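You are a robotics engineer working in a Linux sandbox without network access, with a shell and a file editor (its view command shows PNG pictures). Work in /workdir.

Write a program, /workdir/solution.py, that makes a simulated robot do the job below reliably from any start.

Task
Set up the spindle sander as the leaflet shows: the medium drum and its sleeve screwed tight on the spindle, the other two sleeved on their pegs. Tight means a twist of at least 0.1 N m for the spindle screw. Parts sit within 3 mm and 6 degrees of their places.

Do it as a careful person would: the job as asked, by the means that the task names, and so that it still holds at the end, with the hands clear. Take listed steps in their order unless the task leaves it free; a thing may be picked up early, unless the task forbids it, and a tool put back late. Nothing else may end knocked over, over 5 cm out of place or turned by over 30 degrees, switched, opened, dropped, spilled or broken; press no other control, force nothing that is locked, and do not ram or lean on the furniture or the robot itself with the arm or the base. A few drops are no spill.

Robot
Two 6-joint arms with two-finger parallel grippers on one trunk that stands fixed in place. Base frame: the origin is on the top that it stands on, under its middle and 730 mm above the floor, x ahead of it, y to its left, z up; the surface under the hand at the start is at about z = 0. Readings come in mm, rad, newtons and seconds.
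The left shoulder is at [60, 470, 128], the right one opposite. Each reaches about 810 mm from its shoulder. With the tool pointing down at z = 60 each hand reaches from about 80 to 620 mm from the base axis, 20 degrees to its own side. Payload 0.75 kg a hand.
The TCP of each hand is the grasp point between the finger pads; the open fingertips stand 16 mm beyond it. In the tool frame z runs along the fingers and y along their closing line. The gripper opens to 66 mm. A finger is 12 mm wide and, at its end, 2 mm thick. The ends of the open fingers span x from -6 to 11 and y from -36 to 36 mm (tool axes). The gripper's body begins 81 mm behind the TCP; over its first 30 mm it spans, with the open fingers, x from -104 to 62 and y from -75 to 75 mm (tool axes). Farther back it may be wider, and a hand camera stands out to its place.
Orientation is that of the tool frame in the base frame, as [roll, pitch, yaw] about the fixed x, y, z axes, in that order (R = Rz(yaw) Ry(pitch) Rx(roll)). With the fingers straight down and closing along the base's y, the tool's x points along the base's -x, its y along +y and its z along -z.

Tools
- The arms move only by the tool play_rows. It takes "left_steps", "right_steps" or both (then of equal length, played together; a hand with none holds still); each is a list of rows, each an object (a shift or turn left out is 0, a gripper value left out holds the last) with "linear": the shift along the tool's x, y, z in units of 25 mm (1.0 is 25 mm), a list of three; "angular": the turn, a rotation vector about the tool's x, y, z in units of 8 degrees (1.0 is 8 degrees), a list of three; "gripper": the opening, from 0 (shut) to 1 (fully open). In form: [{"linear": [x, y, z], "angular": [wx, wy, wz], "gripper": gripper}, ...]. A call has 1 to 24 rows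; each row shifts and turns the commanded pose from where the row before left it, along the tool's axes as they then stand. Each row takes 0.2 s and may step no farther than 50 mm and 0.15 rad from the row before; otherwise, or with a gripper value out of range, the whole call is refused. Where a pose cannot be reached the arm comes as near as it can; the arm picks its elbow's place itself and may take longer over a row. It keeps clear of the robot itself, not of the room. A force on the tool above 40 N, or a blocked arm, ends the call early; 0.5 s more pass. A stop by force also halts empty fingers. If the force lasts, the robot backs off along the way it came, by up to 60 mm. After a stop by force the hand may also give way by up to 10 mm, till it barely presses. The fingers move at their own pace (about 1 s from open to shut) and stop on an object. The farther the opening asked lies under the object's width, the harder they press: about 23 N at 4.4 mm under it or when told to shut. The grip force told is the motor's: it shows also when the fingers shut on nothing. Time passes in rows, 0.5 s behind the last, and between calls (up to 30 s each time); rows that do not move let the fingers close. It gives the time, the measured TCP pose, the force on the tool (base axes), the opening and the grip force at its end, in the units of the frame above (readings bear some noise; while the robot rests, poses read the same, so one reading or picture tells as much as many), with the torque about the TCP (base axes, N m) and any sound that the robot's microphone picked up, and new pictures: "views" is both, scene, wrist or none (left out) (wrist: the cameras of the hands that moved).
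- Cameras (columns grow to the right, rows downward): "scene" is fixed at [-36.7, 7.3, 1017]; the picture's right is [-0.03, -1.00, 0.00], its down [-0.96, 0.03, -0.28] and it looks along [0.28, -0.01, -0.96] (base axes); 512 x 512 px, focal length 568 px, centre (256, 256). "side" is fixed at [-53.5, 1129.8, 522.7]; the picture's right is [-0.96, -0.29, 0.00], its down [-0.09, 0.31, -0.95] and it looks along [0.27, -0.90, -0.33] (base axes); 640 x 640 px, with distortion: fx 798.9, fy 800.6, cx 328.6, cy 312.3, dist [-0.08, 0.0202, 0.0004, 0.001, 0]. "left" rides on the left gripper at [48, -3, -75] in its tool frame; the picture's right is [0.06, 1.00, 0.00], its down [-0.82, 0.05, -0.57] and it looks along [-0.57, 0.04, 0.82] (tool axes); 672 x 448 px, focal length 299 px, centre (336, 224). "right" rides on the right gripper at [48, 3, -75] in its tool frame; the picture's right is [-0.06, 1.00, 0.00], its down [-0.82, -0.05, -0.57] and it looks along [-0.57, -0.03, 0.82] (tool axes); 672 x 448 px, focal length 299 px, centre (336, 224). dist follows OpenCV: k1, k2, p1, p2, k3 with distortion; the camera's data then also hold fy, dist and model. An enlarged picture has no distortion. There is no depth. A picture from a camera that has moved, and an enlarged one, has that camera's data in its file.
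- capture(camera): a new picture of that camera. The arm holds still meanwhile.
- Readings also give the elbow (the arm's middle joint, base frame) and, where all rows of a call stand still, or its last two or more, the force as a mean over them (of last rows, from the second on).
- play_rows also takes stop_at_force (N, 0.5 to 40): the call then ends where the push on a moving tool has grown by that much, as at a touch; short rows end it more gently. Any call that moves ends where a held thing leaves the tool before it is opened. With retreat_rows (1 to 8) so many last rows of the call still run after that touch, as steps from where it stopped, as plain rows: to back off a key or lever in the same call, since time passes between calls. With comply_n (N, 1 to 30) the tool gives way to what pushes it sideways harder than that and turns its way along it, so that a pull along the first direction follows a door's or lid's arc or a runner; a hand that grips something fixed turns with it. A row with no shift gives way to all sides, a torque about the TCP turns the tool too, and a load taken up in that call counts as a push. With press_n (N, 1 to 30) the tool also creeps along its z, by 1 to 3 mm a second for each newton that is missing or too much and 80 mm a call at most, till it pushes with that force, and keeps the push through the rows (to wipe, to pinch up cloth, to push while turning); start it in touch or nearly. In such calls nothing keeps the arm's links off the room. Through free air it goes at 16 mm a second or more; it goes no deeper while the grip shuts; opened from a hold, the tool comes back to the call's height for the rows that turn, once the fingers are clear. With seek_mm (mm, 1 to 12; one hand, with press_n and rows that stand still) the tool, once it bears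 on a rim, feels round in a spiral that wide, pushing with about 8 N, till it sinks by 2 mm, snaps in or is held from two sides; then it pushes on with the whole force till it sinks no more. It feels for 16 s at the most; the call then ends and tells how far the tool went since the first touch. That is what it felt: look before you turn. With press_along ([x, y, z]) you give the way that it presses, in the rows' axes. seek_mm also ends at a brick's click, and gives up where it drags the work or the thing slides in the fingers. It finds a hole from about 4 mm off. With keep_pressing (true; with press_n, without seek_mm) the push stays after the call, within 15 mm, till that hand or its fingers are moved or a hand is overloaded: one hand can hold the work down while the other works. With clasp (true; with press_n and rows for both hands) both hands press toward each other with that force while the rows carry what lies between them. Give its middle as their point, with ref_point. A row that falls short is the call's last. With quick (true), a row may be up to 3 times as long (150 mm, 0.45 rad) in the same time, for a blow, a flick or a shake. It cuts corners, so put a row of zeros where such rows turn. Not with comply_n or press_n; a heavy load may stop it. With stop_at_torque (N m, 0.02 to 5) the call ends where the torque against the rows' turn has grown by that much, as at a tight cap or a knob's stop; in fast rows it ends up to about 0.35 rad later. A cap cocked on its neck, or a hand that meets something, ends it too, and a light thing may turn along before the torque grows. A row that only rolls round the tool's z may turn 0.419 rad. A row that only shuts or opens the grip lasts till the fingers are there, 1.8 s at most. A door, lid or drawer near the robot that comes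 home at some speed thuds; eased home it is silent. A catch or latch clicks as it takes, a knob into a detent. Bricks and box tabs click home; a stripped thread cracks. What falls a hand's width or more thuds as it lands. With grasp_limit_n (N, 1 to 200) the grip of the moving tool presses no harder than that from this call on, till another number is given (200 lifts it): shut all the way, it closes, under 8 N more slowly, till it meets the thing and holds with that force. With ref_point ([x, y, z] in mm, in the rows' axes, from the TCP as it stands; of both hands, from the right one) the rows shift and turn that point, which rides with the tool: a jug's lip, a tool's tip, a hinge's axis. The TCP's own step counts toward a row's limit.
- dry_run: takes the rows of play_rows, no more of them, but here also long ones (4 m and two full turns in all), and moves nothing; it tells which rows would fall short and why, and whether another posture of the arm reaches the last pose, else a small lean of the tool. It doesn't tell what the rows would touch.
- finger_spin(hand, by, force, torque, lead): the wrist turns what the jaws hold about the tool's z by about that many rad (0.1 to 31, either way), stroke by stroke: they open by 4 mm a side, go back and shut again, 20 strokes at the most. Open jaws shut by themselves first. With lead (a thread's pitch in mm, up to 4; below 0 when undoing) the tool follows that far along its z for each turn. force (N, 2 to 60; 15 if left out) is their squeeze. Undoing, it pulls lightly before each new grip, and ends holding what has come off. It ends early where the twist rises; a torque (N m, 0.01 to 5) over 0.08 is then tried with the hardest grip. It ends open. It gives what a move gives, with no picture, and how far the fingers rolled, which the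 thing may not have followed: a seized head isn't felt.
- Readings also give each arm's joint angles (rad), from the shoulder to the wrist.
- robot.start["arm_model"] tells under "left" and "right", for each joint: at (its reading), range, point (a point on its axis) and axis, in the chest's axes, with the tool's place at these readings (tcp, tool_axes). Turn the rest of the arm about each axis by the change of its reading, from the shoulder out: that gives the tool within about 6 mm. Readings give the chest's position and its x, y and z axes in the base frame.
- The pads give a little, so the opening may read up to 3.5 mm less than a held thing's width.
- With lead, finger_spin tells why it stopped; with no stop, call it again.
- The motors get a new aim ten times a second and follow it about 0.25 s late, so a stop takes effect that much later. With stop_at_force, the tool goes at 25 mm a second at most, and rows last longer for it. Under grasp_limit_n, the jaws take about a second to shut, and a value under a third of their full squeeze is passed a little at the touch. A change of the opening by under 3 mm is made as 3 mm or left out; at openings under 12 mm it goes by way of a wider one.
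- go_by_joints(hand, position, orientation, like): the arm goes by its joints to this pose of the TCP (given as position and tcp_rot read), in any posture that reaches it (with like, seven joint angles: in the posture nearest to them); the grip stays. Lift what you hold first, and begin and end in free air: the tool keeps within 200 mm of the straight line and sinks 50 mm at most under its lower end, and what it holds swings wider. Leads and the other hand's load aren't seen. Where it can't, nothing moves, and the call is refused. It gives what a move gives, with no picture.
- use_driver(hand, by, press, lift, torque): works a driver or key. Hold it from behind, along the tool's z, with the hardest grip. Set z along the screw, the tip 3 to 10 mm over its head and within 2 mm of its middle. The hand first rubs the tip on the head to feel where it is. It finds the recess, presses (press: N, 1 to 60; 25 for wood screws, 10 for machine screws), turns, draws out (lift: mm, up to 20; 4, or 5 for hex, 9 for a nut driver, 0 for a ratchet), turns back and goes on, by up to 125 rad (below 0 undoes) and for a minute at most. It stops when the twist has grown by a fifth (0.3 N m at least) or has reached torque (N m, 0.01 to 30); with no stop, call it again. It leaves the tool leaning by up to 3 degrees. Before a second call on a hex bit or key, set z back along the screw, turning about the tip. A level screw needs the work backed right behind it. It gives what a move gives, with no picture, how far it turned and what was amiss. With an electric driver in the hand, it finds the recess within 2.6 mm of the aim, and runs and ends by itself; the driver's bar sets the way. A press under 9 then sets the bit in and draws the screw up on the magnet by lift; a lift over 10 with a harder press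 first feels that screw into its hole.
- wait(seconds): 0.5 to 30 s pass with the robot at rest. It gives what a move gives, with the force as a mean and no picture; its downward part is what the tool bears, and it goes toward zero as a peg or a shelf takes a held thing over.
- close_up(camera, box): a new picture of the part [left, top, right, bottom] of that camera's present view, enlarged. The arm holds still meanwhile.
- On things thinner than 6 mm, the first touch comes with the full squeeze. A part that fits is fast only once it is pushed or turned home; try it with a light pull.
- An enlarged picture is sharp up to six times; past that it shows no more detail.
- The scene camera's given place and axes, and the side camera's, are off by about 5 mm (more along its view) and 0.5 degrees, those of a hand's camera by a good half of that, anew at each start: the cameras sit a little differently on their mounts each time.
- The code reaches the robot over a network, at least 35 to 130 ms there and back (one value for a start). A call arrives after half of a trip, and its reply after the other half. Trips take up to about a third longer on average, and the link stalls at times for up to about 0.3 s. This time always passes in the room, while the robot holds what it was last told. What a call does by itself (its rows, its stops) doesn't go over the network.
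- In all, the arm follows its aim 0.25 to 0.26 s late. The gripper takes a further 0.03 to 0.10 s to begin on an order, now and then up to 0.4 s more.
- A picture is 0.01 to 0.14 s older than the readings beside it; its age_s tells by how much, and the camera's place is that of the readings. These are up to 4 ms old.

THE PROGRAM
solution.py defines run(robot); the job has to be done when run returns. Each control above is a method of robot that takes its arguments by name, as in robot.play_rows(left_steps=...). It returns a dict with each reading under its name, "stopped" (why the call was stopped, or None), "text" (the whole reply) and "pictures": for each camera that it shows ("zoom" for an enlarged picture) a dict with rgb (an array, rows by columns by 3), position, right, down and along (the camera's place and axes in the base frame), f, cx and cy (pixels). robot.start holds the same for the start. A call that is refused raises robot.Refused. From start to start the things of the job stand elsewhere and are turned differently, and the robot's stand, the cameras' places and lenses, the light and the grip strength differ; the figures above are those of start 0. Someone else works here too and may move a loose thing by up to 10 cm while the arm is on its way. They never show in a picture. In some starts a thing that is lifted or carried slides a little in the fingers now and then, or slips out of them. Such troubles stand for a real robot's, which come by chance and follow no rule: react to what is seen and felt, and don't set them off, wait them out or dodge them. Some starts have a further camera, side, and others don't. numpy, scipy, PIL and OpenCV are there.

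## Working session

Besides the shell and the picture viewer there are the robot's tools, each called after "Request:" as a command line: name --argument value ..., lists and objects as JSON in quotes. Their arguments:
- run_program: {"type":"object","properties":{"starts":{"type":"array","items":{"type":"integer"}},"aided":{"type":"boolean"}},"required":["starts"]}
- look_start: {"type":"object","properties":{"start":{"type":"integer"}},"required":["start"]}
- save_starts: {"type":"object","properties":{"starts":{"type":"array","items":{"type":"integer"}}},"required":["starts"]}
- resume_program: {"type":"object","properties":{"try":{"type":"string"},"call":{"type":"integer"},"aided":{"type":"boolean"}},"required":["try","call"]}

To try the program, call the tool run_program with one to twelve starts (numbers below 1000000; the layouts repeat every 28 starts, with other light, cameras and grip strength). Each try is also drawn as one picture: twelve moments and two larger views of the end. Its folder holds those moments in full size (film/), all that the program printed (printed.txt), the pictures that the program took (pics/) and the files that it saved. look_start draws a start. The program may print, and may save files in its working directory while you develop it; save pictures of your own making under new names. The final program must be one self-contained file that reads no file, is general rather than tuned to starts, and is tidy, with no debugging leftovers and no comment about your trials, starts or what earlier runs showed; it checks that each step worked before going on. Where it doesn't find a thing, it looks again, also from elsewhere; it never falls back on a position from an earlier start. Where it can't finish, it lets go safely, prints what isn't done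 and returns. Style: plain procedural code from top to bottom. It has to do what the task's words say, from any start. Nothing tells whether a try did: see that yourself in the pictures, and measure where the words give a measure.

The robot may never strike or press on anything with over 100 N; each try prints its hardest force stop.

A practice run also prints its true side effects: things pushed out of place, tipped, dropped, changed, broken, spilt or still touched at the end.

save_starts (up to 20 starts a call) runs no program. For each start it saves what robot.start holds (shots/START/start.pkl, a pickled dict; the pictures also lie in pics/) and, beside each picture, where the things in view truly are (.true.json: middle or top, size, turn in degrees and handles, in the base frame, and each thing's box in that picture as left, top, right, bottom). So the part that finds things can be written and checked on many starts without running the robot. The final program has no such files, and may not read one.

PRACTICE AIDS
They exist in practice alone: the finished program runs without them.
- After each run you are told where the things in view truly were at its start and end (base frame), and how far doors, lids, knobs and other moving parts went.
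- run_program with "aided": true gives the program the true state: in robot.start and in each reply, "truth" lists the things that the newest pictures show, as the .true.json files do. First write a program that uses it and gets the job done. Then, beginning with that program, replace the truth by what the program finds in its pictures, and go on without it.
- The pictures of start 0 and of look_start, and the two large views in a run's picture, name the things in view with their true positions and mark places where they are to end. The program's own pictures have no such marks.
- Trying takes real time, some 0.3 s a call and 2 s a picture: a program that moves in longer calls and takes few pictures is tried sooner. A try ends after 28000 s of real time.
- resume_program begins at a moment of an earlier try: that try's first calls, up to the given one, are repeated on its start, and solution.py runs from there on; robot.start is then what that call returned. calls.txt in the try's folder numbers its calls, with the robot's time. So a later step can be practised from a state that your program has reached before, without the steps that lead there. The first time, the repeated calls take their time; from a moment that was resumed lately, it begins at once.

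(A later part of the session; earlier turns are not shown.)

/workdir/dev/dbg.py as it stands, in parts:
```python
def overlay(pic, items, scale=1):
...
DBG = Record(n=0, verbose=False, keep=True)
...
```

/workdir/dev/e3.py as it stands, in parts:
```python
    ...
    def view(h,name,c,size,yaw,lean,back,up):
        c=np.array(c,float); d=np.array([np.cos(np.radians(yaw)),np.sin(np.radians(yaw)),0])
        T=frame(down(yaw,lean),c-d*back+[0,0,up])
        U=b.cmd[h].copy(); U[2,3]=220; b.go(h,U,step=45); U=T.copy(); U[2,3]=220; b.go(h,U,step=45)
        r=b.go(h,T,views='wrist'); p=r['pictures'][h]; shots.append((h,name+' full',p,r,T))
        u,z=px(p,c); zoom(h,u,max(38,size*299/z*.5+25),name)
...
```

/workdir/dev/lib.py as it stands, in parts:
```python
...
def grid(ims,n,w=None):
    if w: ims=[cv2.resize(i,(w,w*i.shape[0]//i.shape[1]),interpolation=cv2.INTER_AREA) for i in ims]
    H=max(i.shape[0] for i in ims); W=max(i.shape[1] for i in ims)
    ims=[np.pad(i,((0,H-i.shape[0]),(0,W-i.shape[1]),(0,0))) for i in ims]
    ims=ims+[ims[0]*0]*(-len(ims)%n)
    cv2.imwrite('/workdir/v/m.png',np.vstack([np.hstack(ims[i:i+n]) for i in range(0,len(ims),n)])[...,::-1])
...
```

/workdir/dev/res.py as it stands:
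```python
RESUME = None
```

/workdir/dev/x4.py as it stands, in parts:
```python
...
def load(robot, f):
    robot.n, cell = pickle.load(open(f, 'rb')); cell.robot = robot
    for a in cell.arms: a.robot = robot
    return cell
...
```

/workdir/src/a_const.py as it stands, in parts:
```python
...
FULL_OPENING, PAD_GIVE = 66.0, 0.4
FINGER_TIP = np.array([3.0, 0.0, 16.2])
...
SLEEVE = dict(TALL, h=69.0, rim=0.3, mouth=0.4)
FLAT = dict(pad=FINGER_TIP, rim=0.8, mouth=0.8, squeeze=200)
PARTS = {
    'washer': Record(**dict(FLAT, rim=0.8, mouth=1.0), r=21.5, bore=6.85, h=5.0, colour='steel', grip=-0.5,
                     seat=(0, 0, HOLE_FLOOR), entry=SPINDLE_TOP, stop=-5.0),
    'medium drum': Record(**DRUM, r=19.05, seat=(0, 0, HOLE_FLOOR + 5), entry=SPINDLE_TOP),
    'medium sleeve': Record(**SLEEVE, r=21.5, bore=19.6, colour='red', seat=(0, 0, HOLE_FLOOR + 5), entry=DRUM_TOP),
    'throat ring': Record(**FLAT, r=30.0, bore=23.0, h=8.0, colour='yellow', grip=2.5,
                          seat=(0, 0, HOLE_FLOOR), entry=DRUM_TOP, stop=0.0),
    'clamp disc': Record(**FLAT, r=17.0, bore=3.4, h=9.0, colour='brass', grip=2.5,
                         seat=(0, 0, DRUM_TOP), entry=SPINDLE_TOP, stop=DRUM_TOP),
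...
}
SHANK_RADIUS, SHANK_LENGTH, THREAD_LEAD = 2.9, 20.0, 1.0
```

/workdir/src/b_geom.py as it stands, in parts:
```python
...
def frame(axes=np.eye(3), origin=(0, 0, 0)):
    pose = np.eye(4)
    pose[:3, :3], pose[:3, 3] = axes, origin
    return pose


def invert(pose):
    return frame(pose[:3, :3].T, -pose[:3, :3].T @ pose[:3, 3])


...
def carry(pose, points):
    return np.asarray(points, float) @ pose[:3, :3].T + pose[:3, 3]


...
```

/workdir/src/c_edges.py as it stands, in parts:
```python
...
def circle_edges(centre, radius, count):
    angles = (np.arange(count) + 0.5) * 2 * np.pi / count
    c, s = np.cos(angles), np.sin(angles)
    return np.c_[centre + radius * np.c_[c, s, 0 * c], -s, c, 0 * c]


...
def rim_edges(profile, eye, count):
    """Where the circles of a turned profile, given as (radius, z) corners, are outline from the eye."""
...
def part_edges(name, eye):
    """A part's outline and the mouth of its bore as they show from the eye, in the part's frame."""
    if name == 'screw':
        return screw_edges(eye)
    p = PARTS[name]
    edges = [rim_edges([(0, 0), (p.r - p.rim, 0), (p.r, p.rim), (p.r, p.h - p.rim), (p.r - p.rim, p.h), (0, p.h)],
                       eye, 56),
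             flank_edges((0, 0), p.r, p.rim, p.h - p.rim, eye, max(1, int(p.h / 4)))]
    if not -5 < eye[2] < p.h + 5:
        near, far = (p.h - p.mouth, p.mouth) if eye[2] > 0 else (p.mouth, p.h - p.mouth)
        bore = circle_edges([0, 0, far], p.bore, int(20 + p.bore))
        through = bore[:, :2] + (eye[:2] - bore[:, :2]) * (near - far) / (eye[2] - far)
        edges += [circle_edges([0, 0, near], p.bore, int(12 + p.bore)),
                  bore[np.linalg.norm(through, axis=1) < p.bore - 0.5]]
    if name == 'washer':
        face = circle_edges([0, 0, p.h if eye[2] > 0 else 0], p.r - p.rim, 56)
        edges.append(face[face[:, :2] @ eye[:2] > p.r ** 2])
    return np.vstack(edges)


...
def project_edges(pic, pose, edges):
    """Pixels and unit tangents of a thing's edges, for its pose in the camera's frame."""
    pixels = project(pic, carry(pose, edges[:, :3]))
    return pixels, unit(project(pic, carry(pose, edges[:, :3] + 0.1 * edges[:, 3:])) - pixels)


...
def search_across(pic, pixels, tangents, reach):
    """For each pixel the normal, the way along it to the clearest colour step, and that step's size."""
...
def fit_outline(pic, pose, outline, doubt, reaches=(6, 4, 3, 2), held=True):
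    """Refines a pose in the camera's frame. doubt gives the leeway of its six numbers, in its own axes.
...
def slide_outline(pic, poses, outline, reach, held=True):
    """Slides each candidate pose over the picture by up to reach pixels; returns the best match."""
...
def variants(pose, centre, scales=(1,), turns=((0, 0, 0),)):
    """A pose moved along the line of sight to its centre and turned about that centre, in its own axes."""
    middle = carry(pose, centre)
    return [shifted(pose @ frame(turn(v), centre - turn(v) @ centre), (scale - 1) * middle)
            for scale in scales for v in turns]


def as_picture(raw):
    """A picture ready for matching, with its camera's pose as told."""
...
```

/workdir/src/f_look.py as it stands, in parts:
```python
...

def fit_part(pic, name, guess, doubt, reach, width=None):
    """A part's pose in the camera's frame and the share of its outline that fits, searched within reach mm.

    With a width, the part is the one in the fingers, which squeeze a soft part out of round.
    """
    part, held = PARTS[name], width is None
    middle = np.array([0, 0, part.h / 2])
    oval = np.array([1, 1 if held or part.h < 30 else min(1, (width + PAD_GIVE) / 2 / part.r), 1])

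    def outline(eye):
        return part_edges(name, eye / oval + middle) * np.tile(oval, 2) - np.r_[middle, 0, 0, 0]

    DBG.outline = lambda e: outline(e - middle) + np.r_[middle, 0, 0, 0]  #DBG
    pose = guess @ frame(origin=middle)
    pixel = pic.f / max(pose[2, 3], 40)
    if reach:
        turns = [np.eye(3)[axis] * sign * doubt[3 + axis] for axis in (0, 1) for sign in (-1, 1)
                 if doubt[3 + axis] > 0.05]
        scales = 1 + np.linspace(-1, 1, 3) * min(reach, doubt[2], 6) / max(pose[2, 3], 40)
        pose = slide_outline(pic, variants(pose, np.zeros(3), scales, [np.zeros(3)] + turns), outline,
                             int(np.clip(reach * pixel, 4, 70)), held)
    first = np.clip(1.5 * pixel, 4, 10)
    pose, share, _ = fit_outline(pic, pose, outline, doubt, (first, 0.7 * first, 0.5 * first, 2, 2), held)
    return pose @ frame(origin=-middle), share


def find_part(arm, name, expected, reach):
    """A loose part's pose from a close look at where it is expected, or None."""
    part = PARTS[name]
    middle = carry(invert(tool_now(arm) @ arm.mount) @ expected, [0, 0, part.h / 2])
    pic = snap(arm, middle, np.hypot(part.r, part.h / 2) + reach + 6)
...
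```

```bash
cd /workdir && cat src/h_plan.py src/i_work.py; for f in dev/dbg.py dev/tr.py dev/x4.py dev/lib.py build.py lg m.py tab.py; do echo "#### $f"; cat $f; done
```

```text
# ---------------------------------------------------------------- choosing a hand and a grasp

def grasp_pose(name, lean):
    """The tool's pose in a part's frame when it holds the part at that lean."""
    axes = pointing_down(0, lean)
    return frame(axes, PARTS[name].grip * UP - axes @ PARTS[name].pad)


def tip_level(tool):
    """The height of the fingertips' lower corner, for a tool whose closing line is level."""
    return carry(tool, FINGER_TIP + [[-5, 0, 0], [5, 0, 0]])[:, 2].min()


def foot_level(name, pose):
    """The height of a part's lowest point."""
    part, slant = PARTS[name], np.hypot(*pose[:2, 2])
    rims = [(0, SHANK_RADIUS), (SHANK_LENGTH, part.r)] if name == 'screw' else [(0, part.r), (part.h, part.r)]
    return min(pose[2, 3] + z * pose[2, 2] - radius * slant for z, radius in rims)


def off_the_ground(name, pose, tool):
    """A grasp raised so that the fingertips stay above what the part lies on."""
    floor = foot_level(name, pose)
    if name == 'washer' and abs(floor - BOARD_TOP - STUB_HEIGHT) < 4:
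        floor = BOARD_TOP
    return shifted(tool, max(0, floor + 0.3 - tip_level(tool)) * UP)


def opening_for(name):
    return min(FULL_OPENING, 2 * PARTS[name].r + 18)


def release_level(name, grasp):
    """The level on the sander at which a part is let go."""
    return max(PARTS[name].seat[2], PARTS[name].stop - tip_level(invert(grasp)))


def pose_cost(solids, hand, tool, heights, shape):
    """How awkward the poses at these heights above a tool pose are; infinite if one cannot be taken."""
    joints = [joints_of(hand, shifted(tool, height * UP)) for height in heights]
    room = min(joint_room(q) for q in joints)
    if room < 0.02:
        return np.inf
    gaps = np.min([room_to(solids, hand, q, shape) for q in joints], axis=0)
    gaps[:SURFACES, :FINGER_END_POINTS] = np.inf
    gaps = gaps.min(1)
    if gaps.min() < 0:
        return np.inf
    return 0.3 / (min(room, 0.5) + 0.05) + (8 / (gaps[gaps < 30] + 2) - 0.25).sum() + 0.1 * abs(joints[0][5])


def best_pick(solids, hand, name, pose, lean):
    """The cost, the part's pose and the tool's pose of the best way to take a part at that lean."""
    part, shape = PARTS[name], hand_shape(opening_for(name))
    ends = [pose] if name in ('screw', 'clamp disc') else [pose, pose @ frame(about_y(np.pi), part.h * UP)]
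    choices = [(np.inf, None, None)]
    for end in ends:
        downhill = np.arctan2(-end[2, 1], -end[2, 0])
        for heading in HEADINGS if end[2, 2] > 0.97 else (downhill, downhill + np.pi):
            turned = end @ frame(about_z(heading))
            tool = off_the_ground(name, turned, turned @ grasp_pose(name, lean))
            if tool[2, 2] < -np.cos(52 * DEG):
                cost = pose_cost(solids, hand, tool, (0, 25, 60), shape) + 2 * (1 + tool[2, 2])
                choices.append((cost + 1.0 * (headroom(hand, tool) < 90), turned, tool))
    return min(choices, key=lambda choice: choice[0])


def headroom(hand, tool):
    """How far the tool can rise straight up from a pose, up to 100 mm."""
    return next((h for h in range(100, 0, -10) if joint_room(joints_of(hand, shifted(tool, h * UP))) > 0), 0)


def best_seat(cell, solids, hand, name, grasp):
    """The cost and the held part's pose of the best heading at which to fit it."""
    part, shape = PARTS[name], hand_shape(2 * PARTS[name].r + 5)
    level = release_level(name, grasp)
    heights = np.linspace(0, max(part.entry + 35 - level, 50), 3)
    seats = [seat_pose(cell.sander, name, level) @ frame(about_z(heading)) for heading in HEADINGS]
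    choices = [(pose_cost(solids, hand, seat @ invert(grasp), heights, shape), seat) for seat in seats]
    return min(choices, key=lambda choice: choice[0])


def fitting_leans(name):
    """The leans at which a part may be fitted, each with its cost. At these the camera sees its lower end."""
    if name == 'screw':
        return [(lean * DEG, abs(lean + 50) / 10) for lean in (-58, -54, -50, -46, -42)]
    if PARTS[name].h > 30:
        return [(lean * DEG, abs(lean) / 12) for lean in (-30, 0, 8, 15, 22, 30)]
    return [(lean * DEG, abs(lean) / 7) for lean in (-30, -22, -15, -8, 0, 8, 15, 22, 30)]


def plan_fitting(cell, name, pose):
    """The cheapest way to take a part from a pose straight to its seat; the cost is infinite if there is none."""
    best = Record(cost=np.inf)
    for arm in cell.arms:
        solids = solids_of(cell, but=name)
        for lean, cost in sorted(fitting_leans(name), key=lambda choice: choice[1]):
            if cost + 1 > best.cost:
                break
            pick_cost, turned, tool = best_pick(solids, arm.hand, name, pose, lean)
            if cost + pick_cost < best.cost:
                cost += pick_cost + best_seat(cell, solids, arm.hand, name, invert(grasp_pose(name, lean)))[0]
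                if cost < best.cost:
                    best = Record(cost=cost, arm=arm, pose=turned, tool=tool, lean=lean, spot=None)
    return best


# ---------------------------------------------------------------- picking and fitting

def miss_of(arm, goal, point):
    """The way from a point of the tool to where the goal pose has it."""
    return carry(goal, point) - carry(tool_now(arm), point)


def sink(arm, goal, point, axis=UP, push=5):
    """Lowers the tool along an axis to a pose or till it pushes with that force. Returns how far it stays short."""
    free = arm.force @ axis
    beyond = max(-2.5, (goal - tool_aimed(arm))[:3, 3] @ axis)
    for step in range(10):
        if not go_straight(arm, shifted(goal, -beyond * axis), 6):
            break
        short = -miss_of(arm, goal, point) @ axis
        log('   sink', round(beyond, 1), round(short, 1), arm.force)  #DBG
        if short < 0.7 or arm.force @ axis - free > push or beyond > 12:
            break
        lag = arm.aim - arm.trim - arm.q
        arm.trim = arm.trim + 0.35 * np.clip(lag, -0.012, 0.012) * [0, 1, 0, 0, 0, 0]
        beyond += np.clip(0.4 * short, 1, 3)
    return -miss_of(arm, goal, point) @ axis


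def rise(arm, height, axis=UP, step=12):
    """Lifts the tool along an axis, as far as the arm reaches. Returns whether the move ran to its end."""
    tool = tool_aimed(arm)
    return go_straight(arm, shifted(tool, min(height, max(headroom(arm.hand, tool), 10)) * axis), step)


def holding(arm, name):
    return -5 < arm.width - 2 * PARTS[name].r < 2


def pick(cell, arm, name, pose, tool):
    """Takes a part with the planned grasp. Returns whether the hand holds it, lifted."""
    part = PARTS[name]
    travel(cell, arm, shifted(tool, headroom(arm.hand, tool) * UP), FULL_OPENING)
    top = carry(pose, [[0, 0, 0], [0, 0, part.h]])[:, 2].max() + part.r * np.hypot(*pose[:2, 2])
    hover = top + 9 - tip_level(tool)
    grasp, leeway = invert(pose) @ tool, [1.0, 2.0] if name == 'screw' else [2.0, min(2.0, 31.2 - part.r)]
    for height, reach in ((hover + 25, 16), (hover, 4)):
        come_down(arm, shifted(tool, min(height, headroom(arm.hand, tool)) * UP), 0.9)
        pose = find_part(arm, name, pose, reach)
        if pose is None:
            rise(arm, 100)
            return False
        tool = off_the_ground(name, pose, pose @ grasp)
    set_opening(arm, opening_for(name))
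    for attempt in range(6):
        miss = miss_of(arm, tool, part.pad) * [1, 1, 0]
        log('  pick miss', miss[:2], (miss_of(arm, tool, part.pad)[2] + hover).round(1))  #DBG
        if abs(miss @ tool[:3, 1]) < leeway[1] and np.linalg.norm(np.cross(miss, tool[:3, 1])) < leeway[0]:
            break
        come_down(arm, shifted(tool, hover * UP))
    short = sink(arm, tool, part.pad)
    log('  at grasp', miss_of(arm, tool, part.pad), arm.force, DBG.t)  #DBG
    if short < 3:
        set_opening(arm, 0, grasp_limit_n=part.squeeze)
        log('  width', arm.width - 2 * part.r, DBG.reply[arm.hand + '_gripper_force'])  #DBG
        if holding(arm, name):
            arm.held, arm.grasp = name, invert(tool_now(arm)) @ pose
            arm.grasp = frame(about_y(np.arctan2(arm.grasp[0, 2], arm.grasp[2, 2])), arm.grasp[:3, 3] * [1, 0, 1])
            cell.parts[name] = None
            if rise(arm, 100) and holding(arm, name):
                return True
    arm.held = None
    set_opening(arm, opening_for(name))
    rise(arm, 100)
    return False


def tool_for(arm, seat):
    """The tool's pose that puts the held part on a seat while turning it as little as can be."""
    axes = tool_aimed(arm)[:3, :3] @ arm.grasp[:3, :3]
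    return frame(swing(axes[:, 2], seat[:3, 2]) @ axes, seat[:3, 3]) @ invert(arm.grasp)


def sight(cell, arm, sander, reach):
    """From one picture, the held part's place in the fingers and the sander's pose; None if either is unclear."""
    pic = snap(arm)
    if not (holding(arm, arm.held) and (grasp_unchanged(arm, pic) or measure_grasp(arm))):
        return None
    pic.held = arm.held, invert(arm.mount) @ arm.grasp
    return find_sander(cell, pic, sander, reach)


def held_on(arm, sander, name):
    """The held part's pose over its seat, with heights counted as on the sander."""
    return invert(seat_pose(sander, name, 0)) @ tool_now(arm) @ arm.grasp


def fit_on(cell, arm, name):
    """Carries the held part to its seat and lets it go there. Returns whether it went on."""
    part = PARTS[name]
    measure_grasp(arm)
    cost, seat = best_seat(cell, solids_of(cell, but=name), arm.hand, name, arm.grasp)
    axis, sander = cell.sander[:3, 2], cell.sander
    above = shifted(seat, (part.entry + 35 - release_level(name, arm.grasp)) * axis) @ invert(arm.grasp)
    if not travel(cell, arm, above):
        return False
    for height, gain, reach in ((20, 1.0, 24), (9, 0.8, 6)):
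        come_down(arm, tool_for(arm, seat_pose(sander, name, part.entry + height)), gain)
        sander = sight(cell, arm, sander, reach)
        if sander is None:
            return False
    for attempt in range(14):
        come_down(arm, tool_for(arm, seat_pose(sander, name, part.entry + 4.5)), 0.6)
        sander = sight(cell, arm, sander, 0)
        if sander is None:
            return False
        over = held_on(arm, sander, name)
        log(' hover', over[:3, 3] - part.entry * UP, over[:2, 2] / DEG, arm.force)  #DBG
        if np.hypot(*over[:2, 3]) > 0.7 + 0.05 * attempt:
            continue
        level = max(release_level(name, arm.grasp), part.entry - 6)
        sink(arm, tool_for(arm, seat_pose(sander, name, level)), arm.grasp[:3, 3], axis)
        sander = sight(cell, arm, sander, 0)
        if sander is None:
            return False
        over = held_on(arm, sander, name)
        log(' entered', over[:3, 3] - part.entry * UP, over[:2, 2] / DEG, arm.force)  #DBG
        if over[2, 3] < min(level + 2.5, part.entry - 2):
            break
    else:
        return False
    goal = tool_for(arm, seat_pose(sander, name, release_level(name, arm.grasp)))
    if over[2, 3] > release_level(name, arm.grasp) + 10:
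        go_straight(arm, shifted(goal, 6 * axis), 5, stop_at_force=20)
    short = sink(arm, goal, arm.grasp[:3, 3], axis)
    over = held_on(arm, sander, name)
    log(' down', round(short, 1), over[:3, 3] - part.seat[2] * UP, over[:2, 2] / DEG, arm.force)  #DBG
    set_opening(arm, 2 * part.r + 6)
    arm.held = None
    cell.fitted.append(name)
    rise(arm, max(part.entry, part.seat[2] + part.h) + 25 - carry(invert(sander) @ tool_now(arm), FINGER_TIP)[2], axis)
    return True
#### dev/dbg.py


def overlay(pic, items, scale=1):
    im = cv2.resize(np.clip(255 * (pic.rgb / 255.) ** 0.75, 0, 255).astype(np.uint8), None, fx=scale, fy=scale, interpolation=cv2.INTER_CUBIC)
    for k, (pose, outline, held) in enumerate(items):
        e = visible_edges(pic, pose, outline, held)
        for u in project(pic, carry(pose, e[:, :3])):
            cv2.circle(im, (int(((u[0] + .5) * scale - .5) * 16), int(((u[1] + .5) * scale - .5) * 16)), 14, [(0, 255, 255), (255, 0, 255), (0, 255, 0)][k % 3], -1, cv2.LINE_AA, 4)
    return im


DBG = Record(n=0, verbose=False, keep=True)
import builtins


def log(*a):
    with open('log.txt', 'a') as f: builtins.print(*a, file=f)

np.set_printoptions(precision=2, suppress=True, linewidth=170)


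def show(tag, pic, items):
    DBG.n += 1
    cv2.imwrite('d%03d_%s.jpg' % (DBG.n, tag.replace(' ', '_')), overlay(pic, items)[..., ::-1], [cv2.IMWRITE_JPEG_QUALITY, 90])
    if items and DBG.keep:
        import pickle
        pickle.dump((tag, Record(f=pic.f, centre=pic.centre, view=pic.view, held=pic.held, png=cv2.imencode('.png', pic.rgb)[1], free=np.packbits(pic.free)), [i[0] for i in items]), open('d%03d.pkl' % DBG.n, 'wb'))
    return DBG.n
#### dev/tr.py
TN={'washer':'bottom washer','medium drum':'medium rubber drum','medium sleeve':'medium sanding sleeve','throat ring':'throat ring','clamp disc':'clamp disc','screw':'spindle screw','large drum':'large rubber drum','small drum':'small rubber drum','large sleeve':'large sanding sleeve','small sleeve':'small sanding sleeve'}
def new_cell(robot):
    return Record(robot=robot, arms=[new_arm(robot, h) for h in HANDS], fitted=[], parts={})
def truth_survey(cell, truth):
    T = {t['name']: t for t in truth}; s = T['spindle sander']
    R = about_z(s['yaw'] * DEG); cell.sander = frame(R, np.array(s['centre']) - R @ [47.5, 0, 0])
    b = T['spindle sander board']; cell.board = frame(about_z((b['yaw'] + 90) * DEG), b['centre'])
    for n, p in PARTS.items():
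        if TN[n] in T:
            t = T[TN[n]]; R = about_z(t['yaw'] * DEG) @ about_y(t['tilt'] * DEG)
            cell.parts[n] = frame(R, np.array(t['centre']) - R @ [0, 0, p.h / 2])
def save_scene(cell):
    import pickle
    told = cell.robot.start['pictures']['scene']; out = []
    full = as_picture(told)
    c = project(full, carry(invert(full.view) @ cell.board, [(x, y, z) for x in (-260, 260) for y in (-470, 470) for z in (0, 80)]))
    lo, hi = np.clip(c.min(0), 0, 512), np.clip(c.max(0), 0, 512)
    out.append(cell.robot.close_up(camera='scene', box=[0, 0, 512, 512])['pictures']['zoom'])
    pickle.dump((cell.robot.start.get('truth'), out), open('scene.pkl', 'wb'))
#### dev/x4.py
import pickle
class Counter:
    def __init__(s, r): s.r = r; s.n = 0; s.start = r.start; s.Refused = r.Refused
    def __getattr__(s, k):
        def f(**kw):
            s.n += 1; return getattr(s.r, k)(**kw)
        return f
def dump(cell, name):
    pickle.dump((cell.robot.n, Record(**{**vars(cell), 'robot': None, 'arms': [Record(**{**vars(a), 'robot': None}) for a in cell.arms]})), open(name.replace(' ', '_') + '.pkl', 'wb'))
    log('dump', name, 'call', cell.robot.n)
def load(robot, f):
    robot.n, cell = pickle.load(open(f, 'rb')); cell.robot = robot
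    for a in cell.arms: a.robot = robot
    return cell
def run(robot):
    robot = Counter(robot)
    if RESUME: cell = load(robot, RESUME)
    else:
        cell = new_cell(robot); truth_survey(cell, robot.start['truth'])
        for arm in cell.arms: park(cell, arm)
        log(calibrate(cell), DBG.t)
    for name in list(PARTS)[:6]:
        if name in cell.fitted: continue
        for k in range(2):
            plan = plan_fitting(cell, name, cell.parts[name]); arm = plan.arm
            log('=====', name, round(plan.cost, 1), arm.hand, round(plan.lean / DEG))
            for o in cell.arms:
                if o is not arm: park(cell, o)
            if pick(cell, arm, name, plan.pose, plan.tool): break
            park(cell, arm); S = cell.sander; truth_survey(cell, robot.capture(camera='scene')['truth']); cell.sander = S
        else: print('no pick', name); return
        dump(cell, name + ' held')
        if not fit_on(cell, arm, name): print('no fit', name); return
        set_opening(arm, 66); pic = snap(arm); S = find_sander(cell, pic, cell.sander, 20); p = PARTS[name]
        M = invert(pic.view) @ seat_pose(cell.sander if S is None else S, name)
        z = snap(arm, carry(M, [0, 0, p.h * .6]), np.hypot(p.r, p.h / 2) + 6); show('after', z, [(M, lambda e: part_edges(name, e), True)])
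        dump(cell, name)
#### dev/lib.py
import glob,pickle,sys,json
for f in sorted(glob.glob('/workdir/src/*.py'))+['/workdir/dev/dbg.py']: exec(compile(open(f).read(),f,'exec'))
def grid(ims,n,w=None):
    if w: ims=[cv2.resize(i,(w,w*i.shape[0]//i.shape[1]),interpolation=cv2.INTER_AREA) for i in ims]
    H=max(i.shape[0] for i in ims); W=max(i.shape[1] for i in ims)
    ims=[np.pad(i,((0,H-i.shape[0]),(0,W-i.shape[1]),(0,0))) for i in ims]
    ims=ims+[ims[0]*0]*(-len(ims)%n)
    cv2.imwrite('/workdir/v/m.png',np.vstack([np.hstack(ims[i:i+n]) for i in range(0,len(ims),n)])[...,::-1])
TN={'washer':'bottom washer','medium drum':'medium rubber drum','medium sleeve':'medium sanding sleeve','throat ring':'throat ring','clamp disc':'clamp disc','screw':'spindle screw','large drum':'large rubber drum','small drum':'small rubber drum','large sleeve':'large sanding sleeve','small sleeve':'small sanding sleeve'}
#### build.py
# usage: build.py final | build.py [extra files]  -> solution.py
import sys,glob
src=''.join(open(f).read() for f in sorted(glob.glob('/workdir/src/*.py')))
if sys.argv[1:]==['final']:
    src=''.join(l for l in src.splitlines(True) if '#DBG' not in l)
else:
    src+=open('/workdir/dev/dbg.py').read()+''.join('\n\n'+open(f).read() for f in sys.argv[1:])
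compile(src,'solution.py','exec')
open('/workdir/solution.py','w').write(src); print(len(src.splitlines()),'lines')
#### lg
#!/bin/bash
# lg [rundir] : last run's log from the first part on
d=${1:-$(ls -d /workdir/runs/* | tail -1)}; sed -n '/=====/,$p' $d/log.txt | sed 's/  */ /g; s/\[ /[/g; s/ \]/]/g'
#### m.py
import sys,cv2,numpy as np
# usage: m.py ncols size files...
n=int(sys.argv[1]); w=int(sys.argv[2]); fs=sys.argv[3:]
ims=[cv2.imread(f) for f in fs]
ims=[cv2.resize(i,(w,int(round(w*i.shape[0]/i.shape[1]))),interpolation=cv2.INTER_AREA if w<i.shape[1] else cv2.INTER_CUBIC) for i in ims]
for i,f in zip(ims,fs): cv2.putText(i,f.split('/')[-1][:-4],(3,14),0,0.5,(0,255,0),1)
rows=[]
for r in range(0,len(ims),n):
    g=ims[r:r+n]; h=max(i.shape[0] for i in g)
    g=[np.pad(i,((0,h-i.shape[0]),(0,0),(0,0))) for i in g]
    row=np.hstack(g); row=np.pad(row,((0,0),(0,n*w-row.shape[1]),(0,0))); rows.append(row)
cv2.imwrite('v/m.png',np.vstack(rows))
#### tab.py
import json,glob,pickle,numpy as np
short={'spindle sander':'san','bottom washer':'wash','medium rubber drum':'mD','medium sanding sleeve':'mS','small rubber drum':'sD','small sanding sleeve':'sS','large rubber drum':'lD','large sanding sleeve':'lS','throat ring':'ring','clamp disc':'disc','spindle screw':'scr','spindle sander board':'board','electric cross screwdriver':'drv','tool block':'blk'}
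def truth(i,root='shots'):
    T={}
    for f in glob.glob(f'{root}/{i}/pics/*.true.json'):
        for t in json.load(open(f))['things']: T[t['name']]=t
    return T
if __name__=='__main__':
  for i in range(28):
    T=truth(i); s=pickle.load(open(f'shots/{i}/start.pkl','rb'))
    o=[]
    for n,k in short.items():
        if n in T:
            t=T[n]; c=[int(x) for x in t['centre']]
            e=f"{k}{c[0]},{c[1]},{c[2]}"
            if k in('san','board','drv','scr') or t.get('tilt',0)>5: e+=f"y{int(t['yaw'])}"
            if t.get('tilt',0)>5: e+=f"T{t['tilt']}"
            o.append(e)
        else: o.append(k+'?')
    print(i,' '.join(o), [n for n in T if n not in short and 'way bar' not in n and 'shaft' not in n])
    p=s['pictures']['scene']
    print('    cam',p['position'],p['along'].round(2),p['f'],'side' in s['pictures'],'L',s['left_position'],'R',s['right_position'], [t['now'] for n,t in T.items() if 'way bar' in n])
```

```bash
cd /workdir && ls runs/015_start0 | head -150 | tr '\n' ' ' && python3 m.py 2 672 runs/015_start0/d053_part.jpg runs/015_start0/d054_part.jpg
```

```text
calls.txt d001.pkl d001_sander.jpg d002.pkl d002_sander.jpg d003.pkl d003_sander.jpg d004.pkl d004_sander.jpg d005.pkl d005_sander.jpg d006.pkl d006_sander.jpg d007.pkl d007_sander.jpg d008.pkl d008_sander.jpg d009.pkl d009_sander.jpg d010.pkl d010_sander.jpg d011.pkl d011_part.jpg d012.pkl d012_part.jpg d013.pkl d013_held.jpg d014.pkl d014_sander.jpg d015.pkl d015_sander.jpg d016.pkl d016_sander.jpg d017.pkl d017_sander.jpg d018.pkl d018_sander.jpg d019.pkl d019_sander.jpg d020.pkl d020_after.jpg d021.pkl d021_part.jpg d022.pkl d022_part.jpg d023.pkl d023_held.jpg d024.pkl d024_sander.jpg d025.pkl d025_sander.jpg d026.pkl d026_sander.jpg d027.pkl d027_sander.jpg d028.pkl d028_sander.jpg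 d029.pkl d029_sander.jpg d030.pkl d030_sander.jpg d031.pkl d031_after.jpg d032.pkl d032_part.jpg d033.pkl d033_part.jpg d034.pkl d034_held.jpg d035.pkl d035_sander.jpg d036.pkl d036_sander.jpg d037.pkl d037_sander.jpg d038.pkl d038_sander.jpg d039.pkl d039_sander.jpg d040.pkl d040_held.jpg d041.pkl d041_sander.jpg d042.pkl d042_sander.jpg d043.pkl d043_after.jpg d044.pkl d044_part.jpg d045.pkl d045_part.jpg d046.pkl d046_held.jpg d047.pkl d047_sander.jpg d048.pkl d048_sander.jpg d049.pkl d049_sander.jpg d050.pkl d050_sander.jpg d051.pkl d051_sander.jpg d052.pkl d052_after.jpg d053.pkl d053_part.jpg d054.pkl d054_part.jpg film film.png log.txt medium_drum.pkl medium_drum_held.pkl medium_sleeve.pkl medium_sleeve_held.pkl pics printed.txt solution.py throat_ring.pkl throat_ring_held.pkl washer.pkl washer_held.pkl 
```

View /workdir/v/m.png

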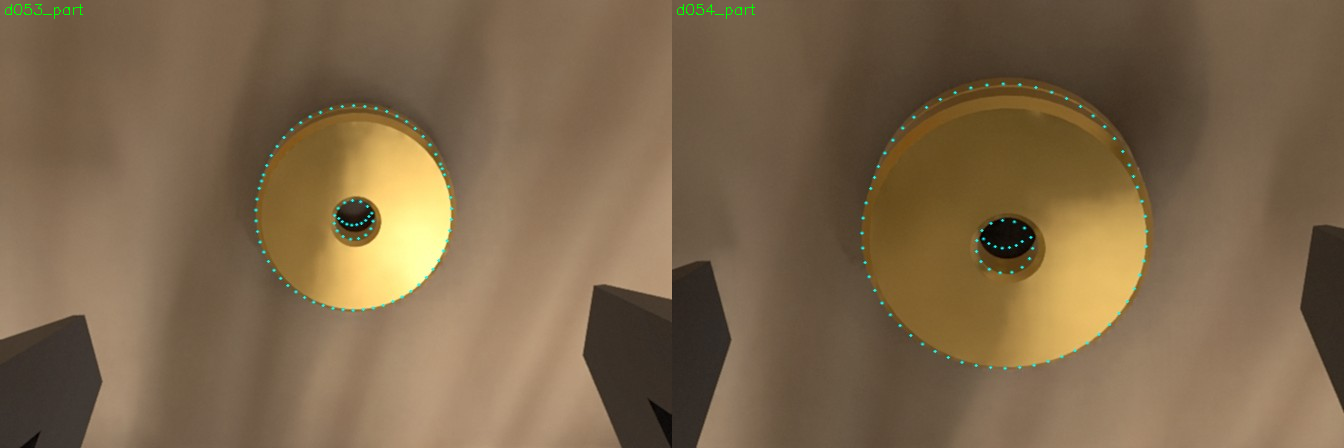

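```bash
cd /workdir && cat > dev/h1.py <<'E'
exec(open('/workdir/dev/lib.py').read())
def loadpic(f):
    tag,p,poses=pickle.load(open(f,'rb'))
    rgb=cv2.imdecode(p.png,1)
    pic=as_picture(dict(rgb=rgb,right=p.view[:3,0],down=p.view[:3,1],along=p.view[:3,2],position=p.view[:3,3],f=p.f,cx=p.centre[0]+.5,cy=p.centre[1]+.5))
    pic.bare=pic.free.copy(); pic.free=np.unpackbits(p.free)[:rgb.shape[0]*rgb.shape[1]].reshape(rgb.shape[:2]).astype(bool); pic.held=p.held
    return pic,poses
if __name__=='__main__':
    pic,poses=loadpic('runs/015_start0/d054.pkl')
    print(pic.f,poses[0],invert(poses[0])[:3,3])
    im=cv2.resize(np.clip(255*(pic.rgb/255.)**0.6,0,255).astype(np.uint8)[60:390,170:500],None,fx=3,fy=3,interpolation=cv2.INTER_CUBIC)
    grid([im],1)
E
python3 dev/h1.py; sed -i '/^if __name__/,$d' dev/h1.py; cat dev/h1.py | sed -n '2,$p' >> dev/lib.py; cat runs/015_start0/log.txt | tail -8; python3 - <<'E'
import json
T=json.load(open('/workdir/shots/0/pics/000_scene.true.json'))
for t in T['things']: print(t)
E
```

```text
881.7 [[  0.06   1.     0.    -0.11]
 [  0.82  -0.05   0.57 -25.62]
 [  0.57  -0.03  -0.82 112.51]
 [  0.     0.     0.     1.  ]] [-43.39   2.49 106.89]
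  sander 51 0.97 111 [ 0.49 -0.02  0.34] [-0.06 -0.1  -0.01]
dump throat ring call 185
===== clamp disc 5.8 right 0
travel left 0 0 2.6 [ 24. 308.]
travel right 0 0 9.3 [179.  49.]
  part clamp disc 53 0.57 [ 264.38 -321.84   14.6 ] [-2.62 -1.84 -2.4 ] [0. 0. 1.]
  part clamp disc 54 0.5 [ 264.84 -320.78   15.2 ] [0.46 1.06 0.6 ] [0. 0. 1.]
travel right 0 0 15.2 [ 51. 179.]
{'name': 'spindle sander', 'centre': [281.0, -39.0, 82.0], 'size': [265.0, 160.0, 140.0], 'yaw': -89.0, 'tilt': 0, 'foot_top_z': [12.0, 152.0], 'box': [203, 184, 354, 277]}
{'name': 'bottom washer', 'centre': [354.0, 155.0, 23.0], 'size': [43.0, 43.0, 5.0], 'yaw': -89.0, 'tilt': 0, 'foot_top_z': [20.0, 25.0], 'box': [162, 192, 185, 215]}
{'name': 'medium rubber drum', 'centre': [425.0, -25.0, 47.0], 'size': [38.0, 38.0, 70.0], 'yaw': 12.0, 'tilt': 0, 'foot_top_z': [12.0, 82.0], 'box': [259, 143, 280, 177]}
{'name': 'medium sanding sleeve', 'centre': [309.0, 324.0, 47.0], 'size': [43.0, 43.0, 69.0], 'yaw': -42.0, 'tilt': 0, 'foot_top_z': [12.0, 81.0], 'box': [58, 206, 94, 241]}
{'name': 'small rubber drum', 'centre': [164.0, -151.0, 47.0], 'size': [25.0, 25.0, 70.0], 'yaw': 176.0, 'tilt': 0, 'foot_top_z': [12.0, 82.0], 'box': [336, 285, 357, 307]}
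{'name': 'small sanding sleeve', 'centre': [293.0, -229.0, 47.0], 'size': [30.0, 30.0, 69.0], 'yaw': 69.0, 'tilt': 0, 'foot_top_z': [12.0, 81.0], 'box': [373, 210, 398, 238]}
{'name': 'large rubber drum', 'centre': [180.0, -250.0, 47.0], 'size': [51.0, 51.0, 70.0], 'yaw': 97.0, 'tilt': 0, 'foot_top_z': [12.0, 82.0], 'box': [384, 267, 422, 304]}
{'name': 'large sanding sleeve', 'centre': [416.0, -250.0, 47.0], 'size': [56.0, 56.0, 69.0], 'yaw': -121.0, 'tilt': 0, 'foot_top_z': [12.0, 81.0], 'box': [371, 148, 408, 183]}
{'name': 'throat ring', 'centre': [347.0, 240.0, 26.0], 'size': [60.0, 60.0, 8.0], 'yaw': -89.0, 'tilt': 0, 'foot_top_z': [22.0, 30.0], 'box': [111, 191, 144, 223]}
{'name': 'clamp disc', 'centre': [267.0, -320.0, 17.0], 'size': [34.0, 34.0, 9.0], 'yaw': 31.0, 'tilt': 0, 'foot_top_z': [12.0, 21.0], 'box': [422, 233, 442, 252]}
{'name': 'spindle screw', 'centre': [266.0, 268.0, 16.0], 'size': [11.0, 11.0, 24.0], 'yaw': 11.0, 'tilt': 81, 'foot_top_z': [8.0, 24.0], 'box': [105, 248, 118, 256]}
{'name': 'spindle sander board', 'centre': [321.0, -36.0, 12.0], 'size': [800.0, 320.0, 24.0], 'yaw': -89.0, 'tilt': 0, 'foot_top_z': [0.0, 24.0], 'box': [57, 141, 503, 313]}
{'name': 'electric cross screwdriver', 'centre': [424.0, -374.0, 171.0], 'size': [42.0, 42.0, 134.0], 'yaw': -89.0, 'tilt': 0, 'foot_top_z': [104.0, 238.0], 'box': [464, 90, 512, 141]}
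{'name': 'way bar (green end pushed in: it drives in; red: o', 'centre': [420.0, -374.0, 120.0], 'moves': 'slides', 'axis': [-1.0, -0.01, -0.01], 'now': 5.0, 'shut_open': [-5.0, 5.0]}
{'name': 'electric cross screwdriver shaft', 'centre': [425.0, -374.0, 67.0], 'moves': 'turns', 'axis': [-0.01, 0.0, 1.0], 'pivot': [425.0, -374.0, 18.0], 'now': -0.0, 'shut_open': [0.0, 360.0]}
{'name': 'tool block', 'centre': [425.0, -374.0, 47.0], 'size': [105.0, 70.0, 70.0], 'yaw': -89.0, 'tilt': 0, 'foot_top_z': [12.0, 82.0], 'box': [421, 138, 492, 181]}
```

View /workdir/v/m.png

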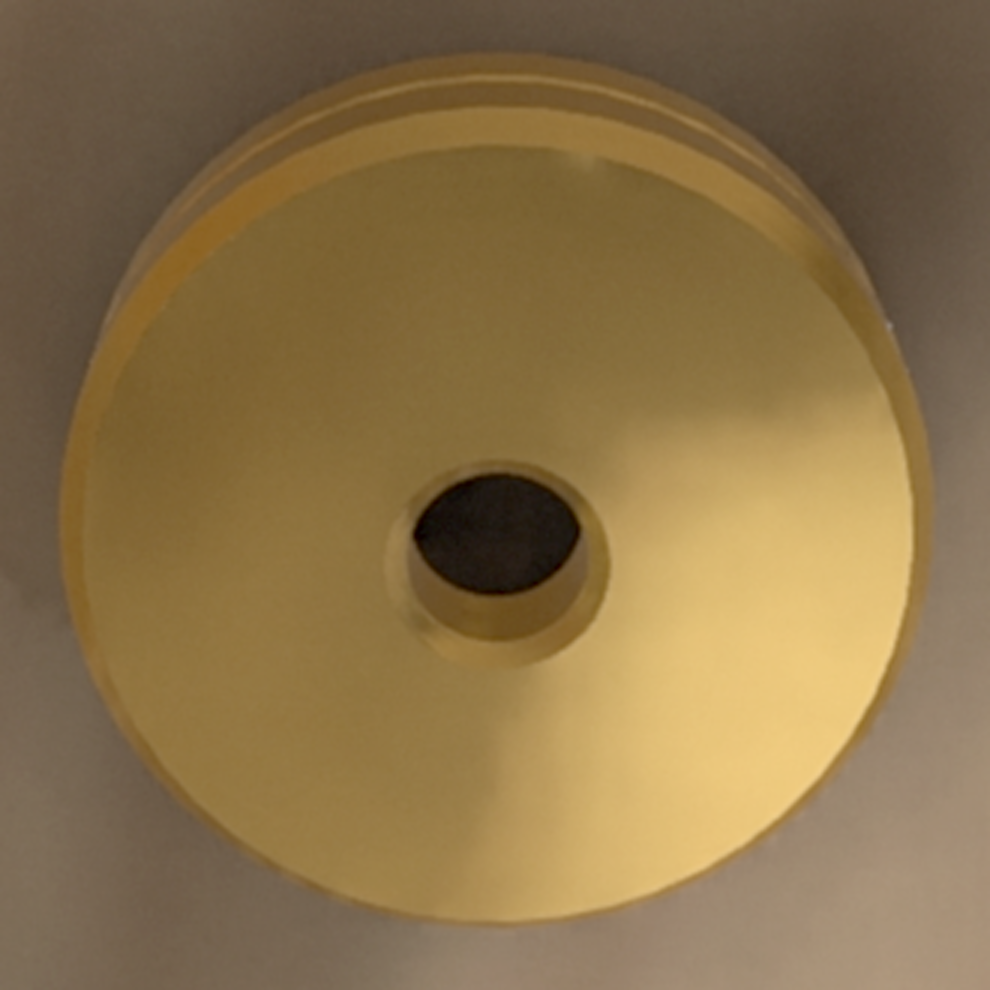

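```bash
cd /workdir && cat > dev/h2.py <<'E'
exec(open('/workdir/dev/lib.py').read())
def edges_of(P,eye):
    r,rim,bore,zb,low=P
    e=[rim_edges([(0,0),(r-low,0),(r,low),(r,9-rim),(r-rim,9),(0,9)],eye,120)]
    face=circle_edges([0,0,9],r-rim,80); e.append(face[face[:,:2]@eye[:2]>0])
    e.append(circle_edges([0,0,9-rim],bore,30)); e.append(circle_edges([0,0,9],bore+rim,30))
    b=circle_edges([0,0,zb],bore,40); th=b[:,:2]+(eye[:2]-b[:,:2])*(9-rim-zb)/(eye[2]-zb)
    e.append(b[np.linalg.norm(th,axis=1)<bore-.5])
    return np.vstack(e)
ims=[]
for n in (53,54):
    pic,poses=loadpic('runs/015_start0/d%03d.pkl'%n); pose=poses[0]; P=np.array([17,1,3.45,4.7,.8])
    pose=slide_outline(pic,variants(pose,np.zeros(3),(.97,.985,1,1.015,1.03)),lambda e:edges_of(P,e),14)
    for it in range(4):
        pose,share,_=fit_outline(pic,pose,lambda e:edges_of(P,e),[3,3,3,.01,.01,.001],(3,2,2))
        eye=invert(pose)[:3,3]
        best=[]
        for k in range(1,5):
            sc=[]
            ds=np.linspace(-.5,.5,21)*(1 if k<3 else 2)
            for d in ds:
                Q=P.copy(); Q[k]+=d; e=edges_of(Q,eye); px,t=project_edges(pic,pose,e); nn,o,s=search_across(pic,px,t,2); sc.append((np.exp(-o**2/1.)*np.minimum(s,20)).mean())
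            P[k]+=ds[np.argmax(sc)]
    print(P,share,carry(pic.view@pose,[0,0,4.5])); ims.append(overlay(pic,[(pose,lambda e:edges_of(P,e),True)],2)[100:800,320:1020])
grid(ims,2)
E
python3 dev/h2.py
```

```text
[17.    0.9   3.45  4.2   0.5 ] 0.8760683760683761 [ 264.24 -322.72   17.16]
[17.    0.95  3.45  4.3   0.6 ] 0.8247863247863247 [ 264.76 -322.05   17.62]
```

View /workdir/v/m.png

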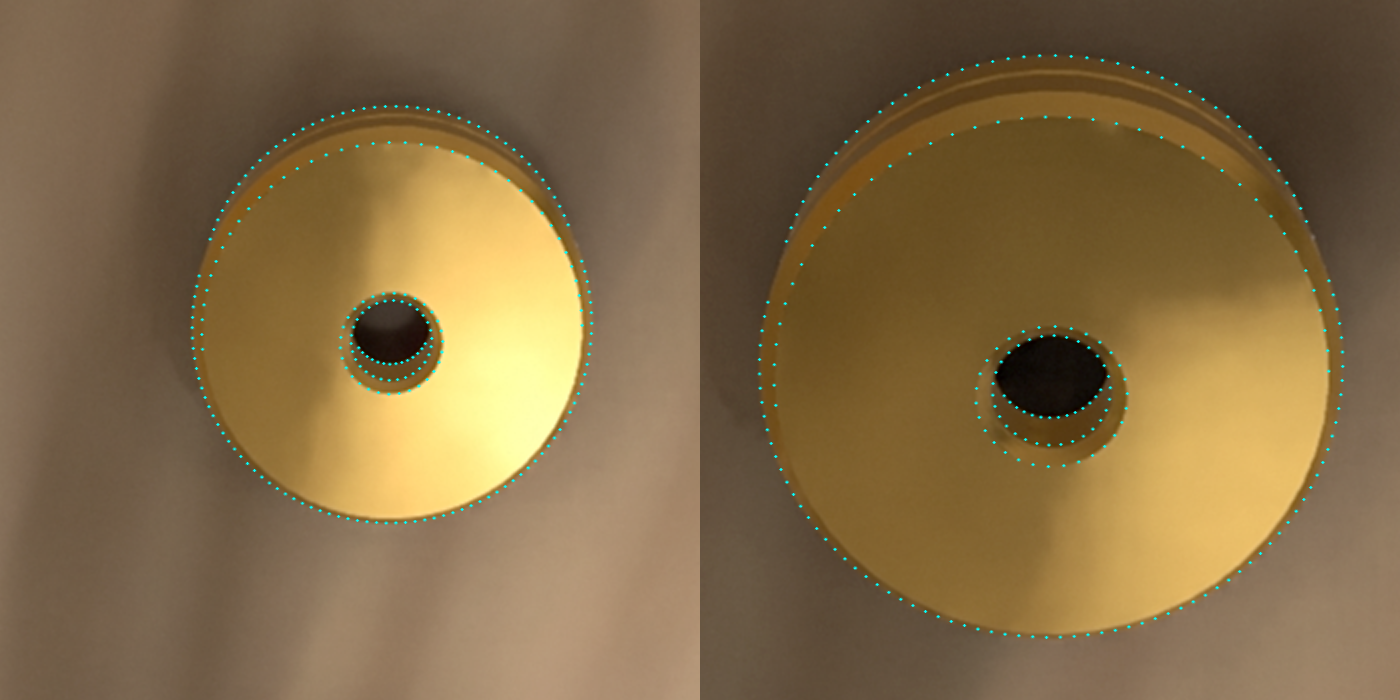

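```bash
cd /workdir && python3 - <<'E'
import re
def sub(f,a,b,c=1):
    s=open(f).read(); assert a in s,(f,a); open(f,'w').write(s.replace(a,b,c))
sub('src/a_const.py',"""    'clamp disc': Record(**FLAT, r=17.0, bore=3.4, h=9.0, colour='brass', grip=2.5,""","""    'clamp disc': Record(**FLAT, r=17.0, bore=3.45, h=9.0, colour='brass', grip=2.5,""")
sub('src/a_const.py',"SHANK_RADIUS, SHANK_LENGTH, THREAD_LEAD = 2.9, 20.0, 1.0","SHANK_RADIUS, SHANK_LENGTH, THREAD_LEAD, DISC_RECESS = 2.9, 20.0, 1.0, 4.25")
sub('src/c_edges.py',"""        bore = circle_edges([0, 0, far], p.bore""","""        far = DISC_RECESS if name == 'clamp disc' else far
        bore = circle_edges([0, 0, far], p.bore""")
sub('src/c_edges.py',"""    if name == 'washer':
        face = circle_edges([0, 0, p.h if eye[2] > 0 else 0], p.r - p.rim, 56)
        edges.append(face[face[:, :2] @ eye[:2] > p.r ** 2])""","""    if p.colour in METALS:
        level = p.h if eye[2] > 0 else 0
        face = circle_edges([0, 0, level], p.r - p.rim, 56)
        edges += [face[face[:, :2] @ eye[:2] > p.r ** 2], circle_edges([0, 0, level], p.bore + p.mouth, 16)]""")
sub('src/a_const.py',"SHANK_RADIUS, SHANK_LENGTH, THREAD","METALS = ('steel', 'brass')\nSHANK_RADIUS, SHANK_LENGTH, THREAD")
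sub('dev/tr.py',"    b = T['spindle sander board']; cell.board","    b = T.get('spindle sander board')\n    if b: cell.board")
E
cat >> dev/lib.py <<'E'
def sub(f,a,b,c=1):
    s=open(f).read(); assert a in s,(f,a); open(f,'w').write(s.replace(a,b,c))
E
cat > dev/ed.py <<'E'
def sub(f,a,b,c=1):
    f='/workdir/'+f; s=open(f).read(); assert a in s,(f,a); open(f,'w').write(s.replace(a,b,c))
def setfn(f,name,text):
    """replace (or append) a top-level function"""
    import re
    f='/workdir/'+f; s=open(f).read(); m=re.search(r'^def %s\(.*?(?=^\n\n(?:def |# ---)|\Z)'%name,s,re.S|re.M); text=text.strip('\n')+'\n'
    s=s[:m.start()]+text+s[m.end():] if m else s+'\n\n'+text
    open(f,'w').write(s)
E
cat > dev/h3.py <<'E'
exec(open('/workdir/dev/lib.py').read())
for n,name in ((53,'clamp disc'),(54,'clamp disc'),(11,'washer'),(12,'washer')):
    pic,poses=loadpic('runs/015_start0/d%03d.pkl'%n)
    for d in ((0,0,0),(2,1,-3),(-2,2,3)):
        pose,share=fit_part(pic,name,poses[0]@frame(origin=d),[10,10,10,.01,.01,.001],16); print(name,round(share,2),(pic.view@pose)[:3,3])
E
python3 dev/h3.py; echo "RESUME='/workdir/runs/015_start0/throat_ring.pkl'" > dev/res.py; python3 build.py dev/tr.py dev/res.py dev/x4.py; tail -5 runs/015_start0/calls.txt; grep -n "^185\|^ *185" runs/015_start0/calls.txt
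```

```text
clamp disc 0.51 [ 264.4  -322.13   10.59]
clamp disc 0.58 [ 264.29 -322.65   12.02]
clamp disc 0.53 [ 264.4  -322.08   10.5 ]
clamp disc 0.53 [ 264.48 -320.96   10.46]
clamp disc 0.62 [ 264.75 -322.06   13.04]
clamp disc 0.49 [ 264.53 -320.6     9.94]
washer 0.69 [354.79 152.25  19.46]
washer 0.7 [354.79 152.25  19.46]
washer 0.69 [354.8  152.24  19.44]
washer 0.69 [354.93 152.34  20.11]
washer 0.58 [354.91 151.75  19.16]
washer 0.69 [354.93 152.34  20.1 ]
1178 lines
191 319.6 s play_rows
192 319.6 s close_up
193 322.6 s play_rows
194 327.1 s play_rows
195 327.2 s capture
185:185 302.3 s close_up
```

```bash
cd /workdir && python3 - <<'E'
exec(open('dev/ed.py').read())
sub('src/a_const.py',"FLAT = dict(pad=FINGER_TIP, rim=0.8, mouth=0.8, squeeze=200)","FLAT = dict(pad=FINGER_TIP, rim=0.85, mouth=0.95, squeeze=200)")
sub('src/a_const.py',"Record(**dict(FLAT, rim=0.8, mouth=1.0), r=21.5","Record(**FLAT, r=21.5")
setfn('src/f_look.py','fit_part','''
def fit_part(pic, name, guess, doubt, reach, width=None):
    """A part's pose in the camera's frame and the share of its outline that fits, searched within reach mm.

    With a width, the part is the one in the fingers, which squeeze a soft part out of round.
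    """
    part, held = PARTS[name], width is None
    middle = np.array([0, 0, part.h / 2])
    oval = np.array([1, 1 if held or part.h < 30 else min(1, (width + PAD_GIVE) / 2 / part.r), 1])

    def outline(eye):
        return part_edges(name, eye / oval + middle) * np.tile(oval, 2) - np.r_[middle, 0, 0, 0]

    DBG.outline = lambda e: outline(e - middle) + np.r_[middle, 0, 0, 0]  #DBG
    pose = guess @ frame(origin=middle)
    depth = max(pose[2, 3], 40)
    turns = [np.zeros(3)] + [np.eye(3)[axis] * share * doubt[3 + axis] for axis in (0, 1)
                             for share in (-1, -0.5, 0.5, 1) if doubt[3 + axis] > 0.05]
    scales = 1 + np.linspace(-1, 1, 3) * min(reach, doubt[2], 6) / depth
    pose = slide_outline(pic, variants(pose, np.zeros(3), scales, turns), outline,
                         int(np.clip(reach * pic.f / depth, 4, 70)), held)
    first = np.clip(1.5 * pic.f / depth, 4, 10)
    pose, share, _ = fit_outline(pic, pose, outline, doubt, (first, 0.7 * first, 0.5 * first, 2, 2), held)
    for step in (0.03, 0.015):
        scales = 1 + np.array([-step, step]) * min(1, doubt[2] / 4)
        tries = [fit_outline(pic, slide_outline(pic, [other], outline, 6, held), outline, doubt, (3, 2, 2), held)[:2]
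                 for other in variants(pose, np.zeros(3), scales)]
        pose, share = max([(pose, share + 0.02)] + tries, key=lambda found: found[1])
    return pose @ frame(origin=-middle), min(share, 1)
''')
E
time python3 dev/h3.py
```

```text
clamp disc 0.92 [ 264.26 -322.78   12.68]
clamp disc 0.88 [ 264.25 -322.82   12.7 ]
clamp disc 0.9 [ 264.26 -322.77   12.67]
clamp disc 0.83 [ 264.77 -322.17   12.9 ]
clamp disc 0.84 [ 264.77 -322.16   12.91]
clamp disc 0.83 [ 264.77 -322.16   12.9 ]
washer 0.77 [354.77 152.28  19.58]
washer 0.77 [354.77 152.28  19.59]
washer 0.77 [354.77 152.28  19.58]
washer 0.74 [354.93 152.36  20.27]
washer 0.74 [354.93 152.37  20.28]
washer 0.74 [354.93 152.34  20.23]
real	0m1.423s
user	0m1.450s
sys	0m0.136s
```

```bash
cd /workdir && python3 build.py dev/tr.py dev/res.py dev/x4.py
```

```text
1182 lines
```

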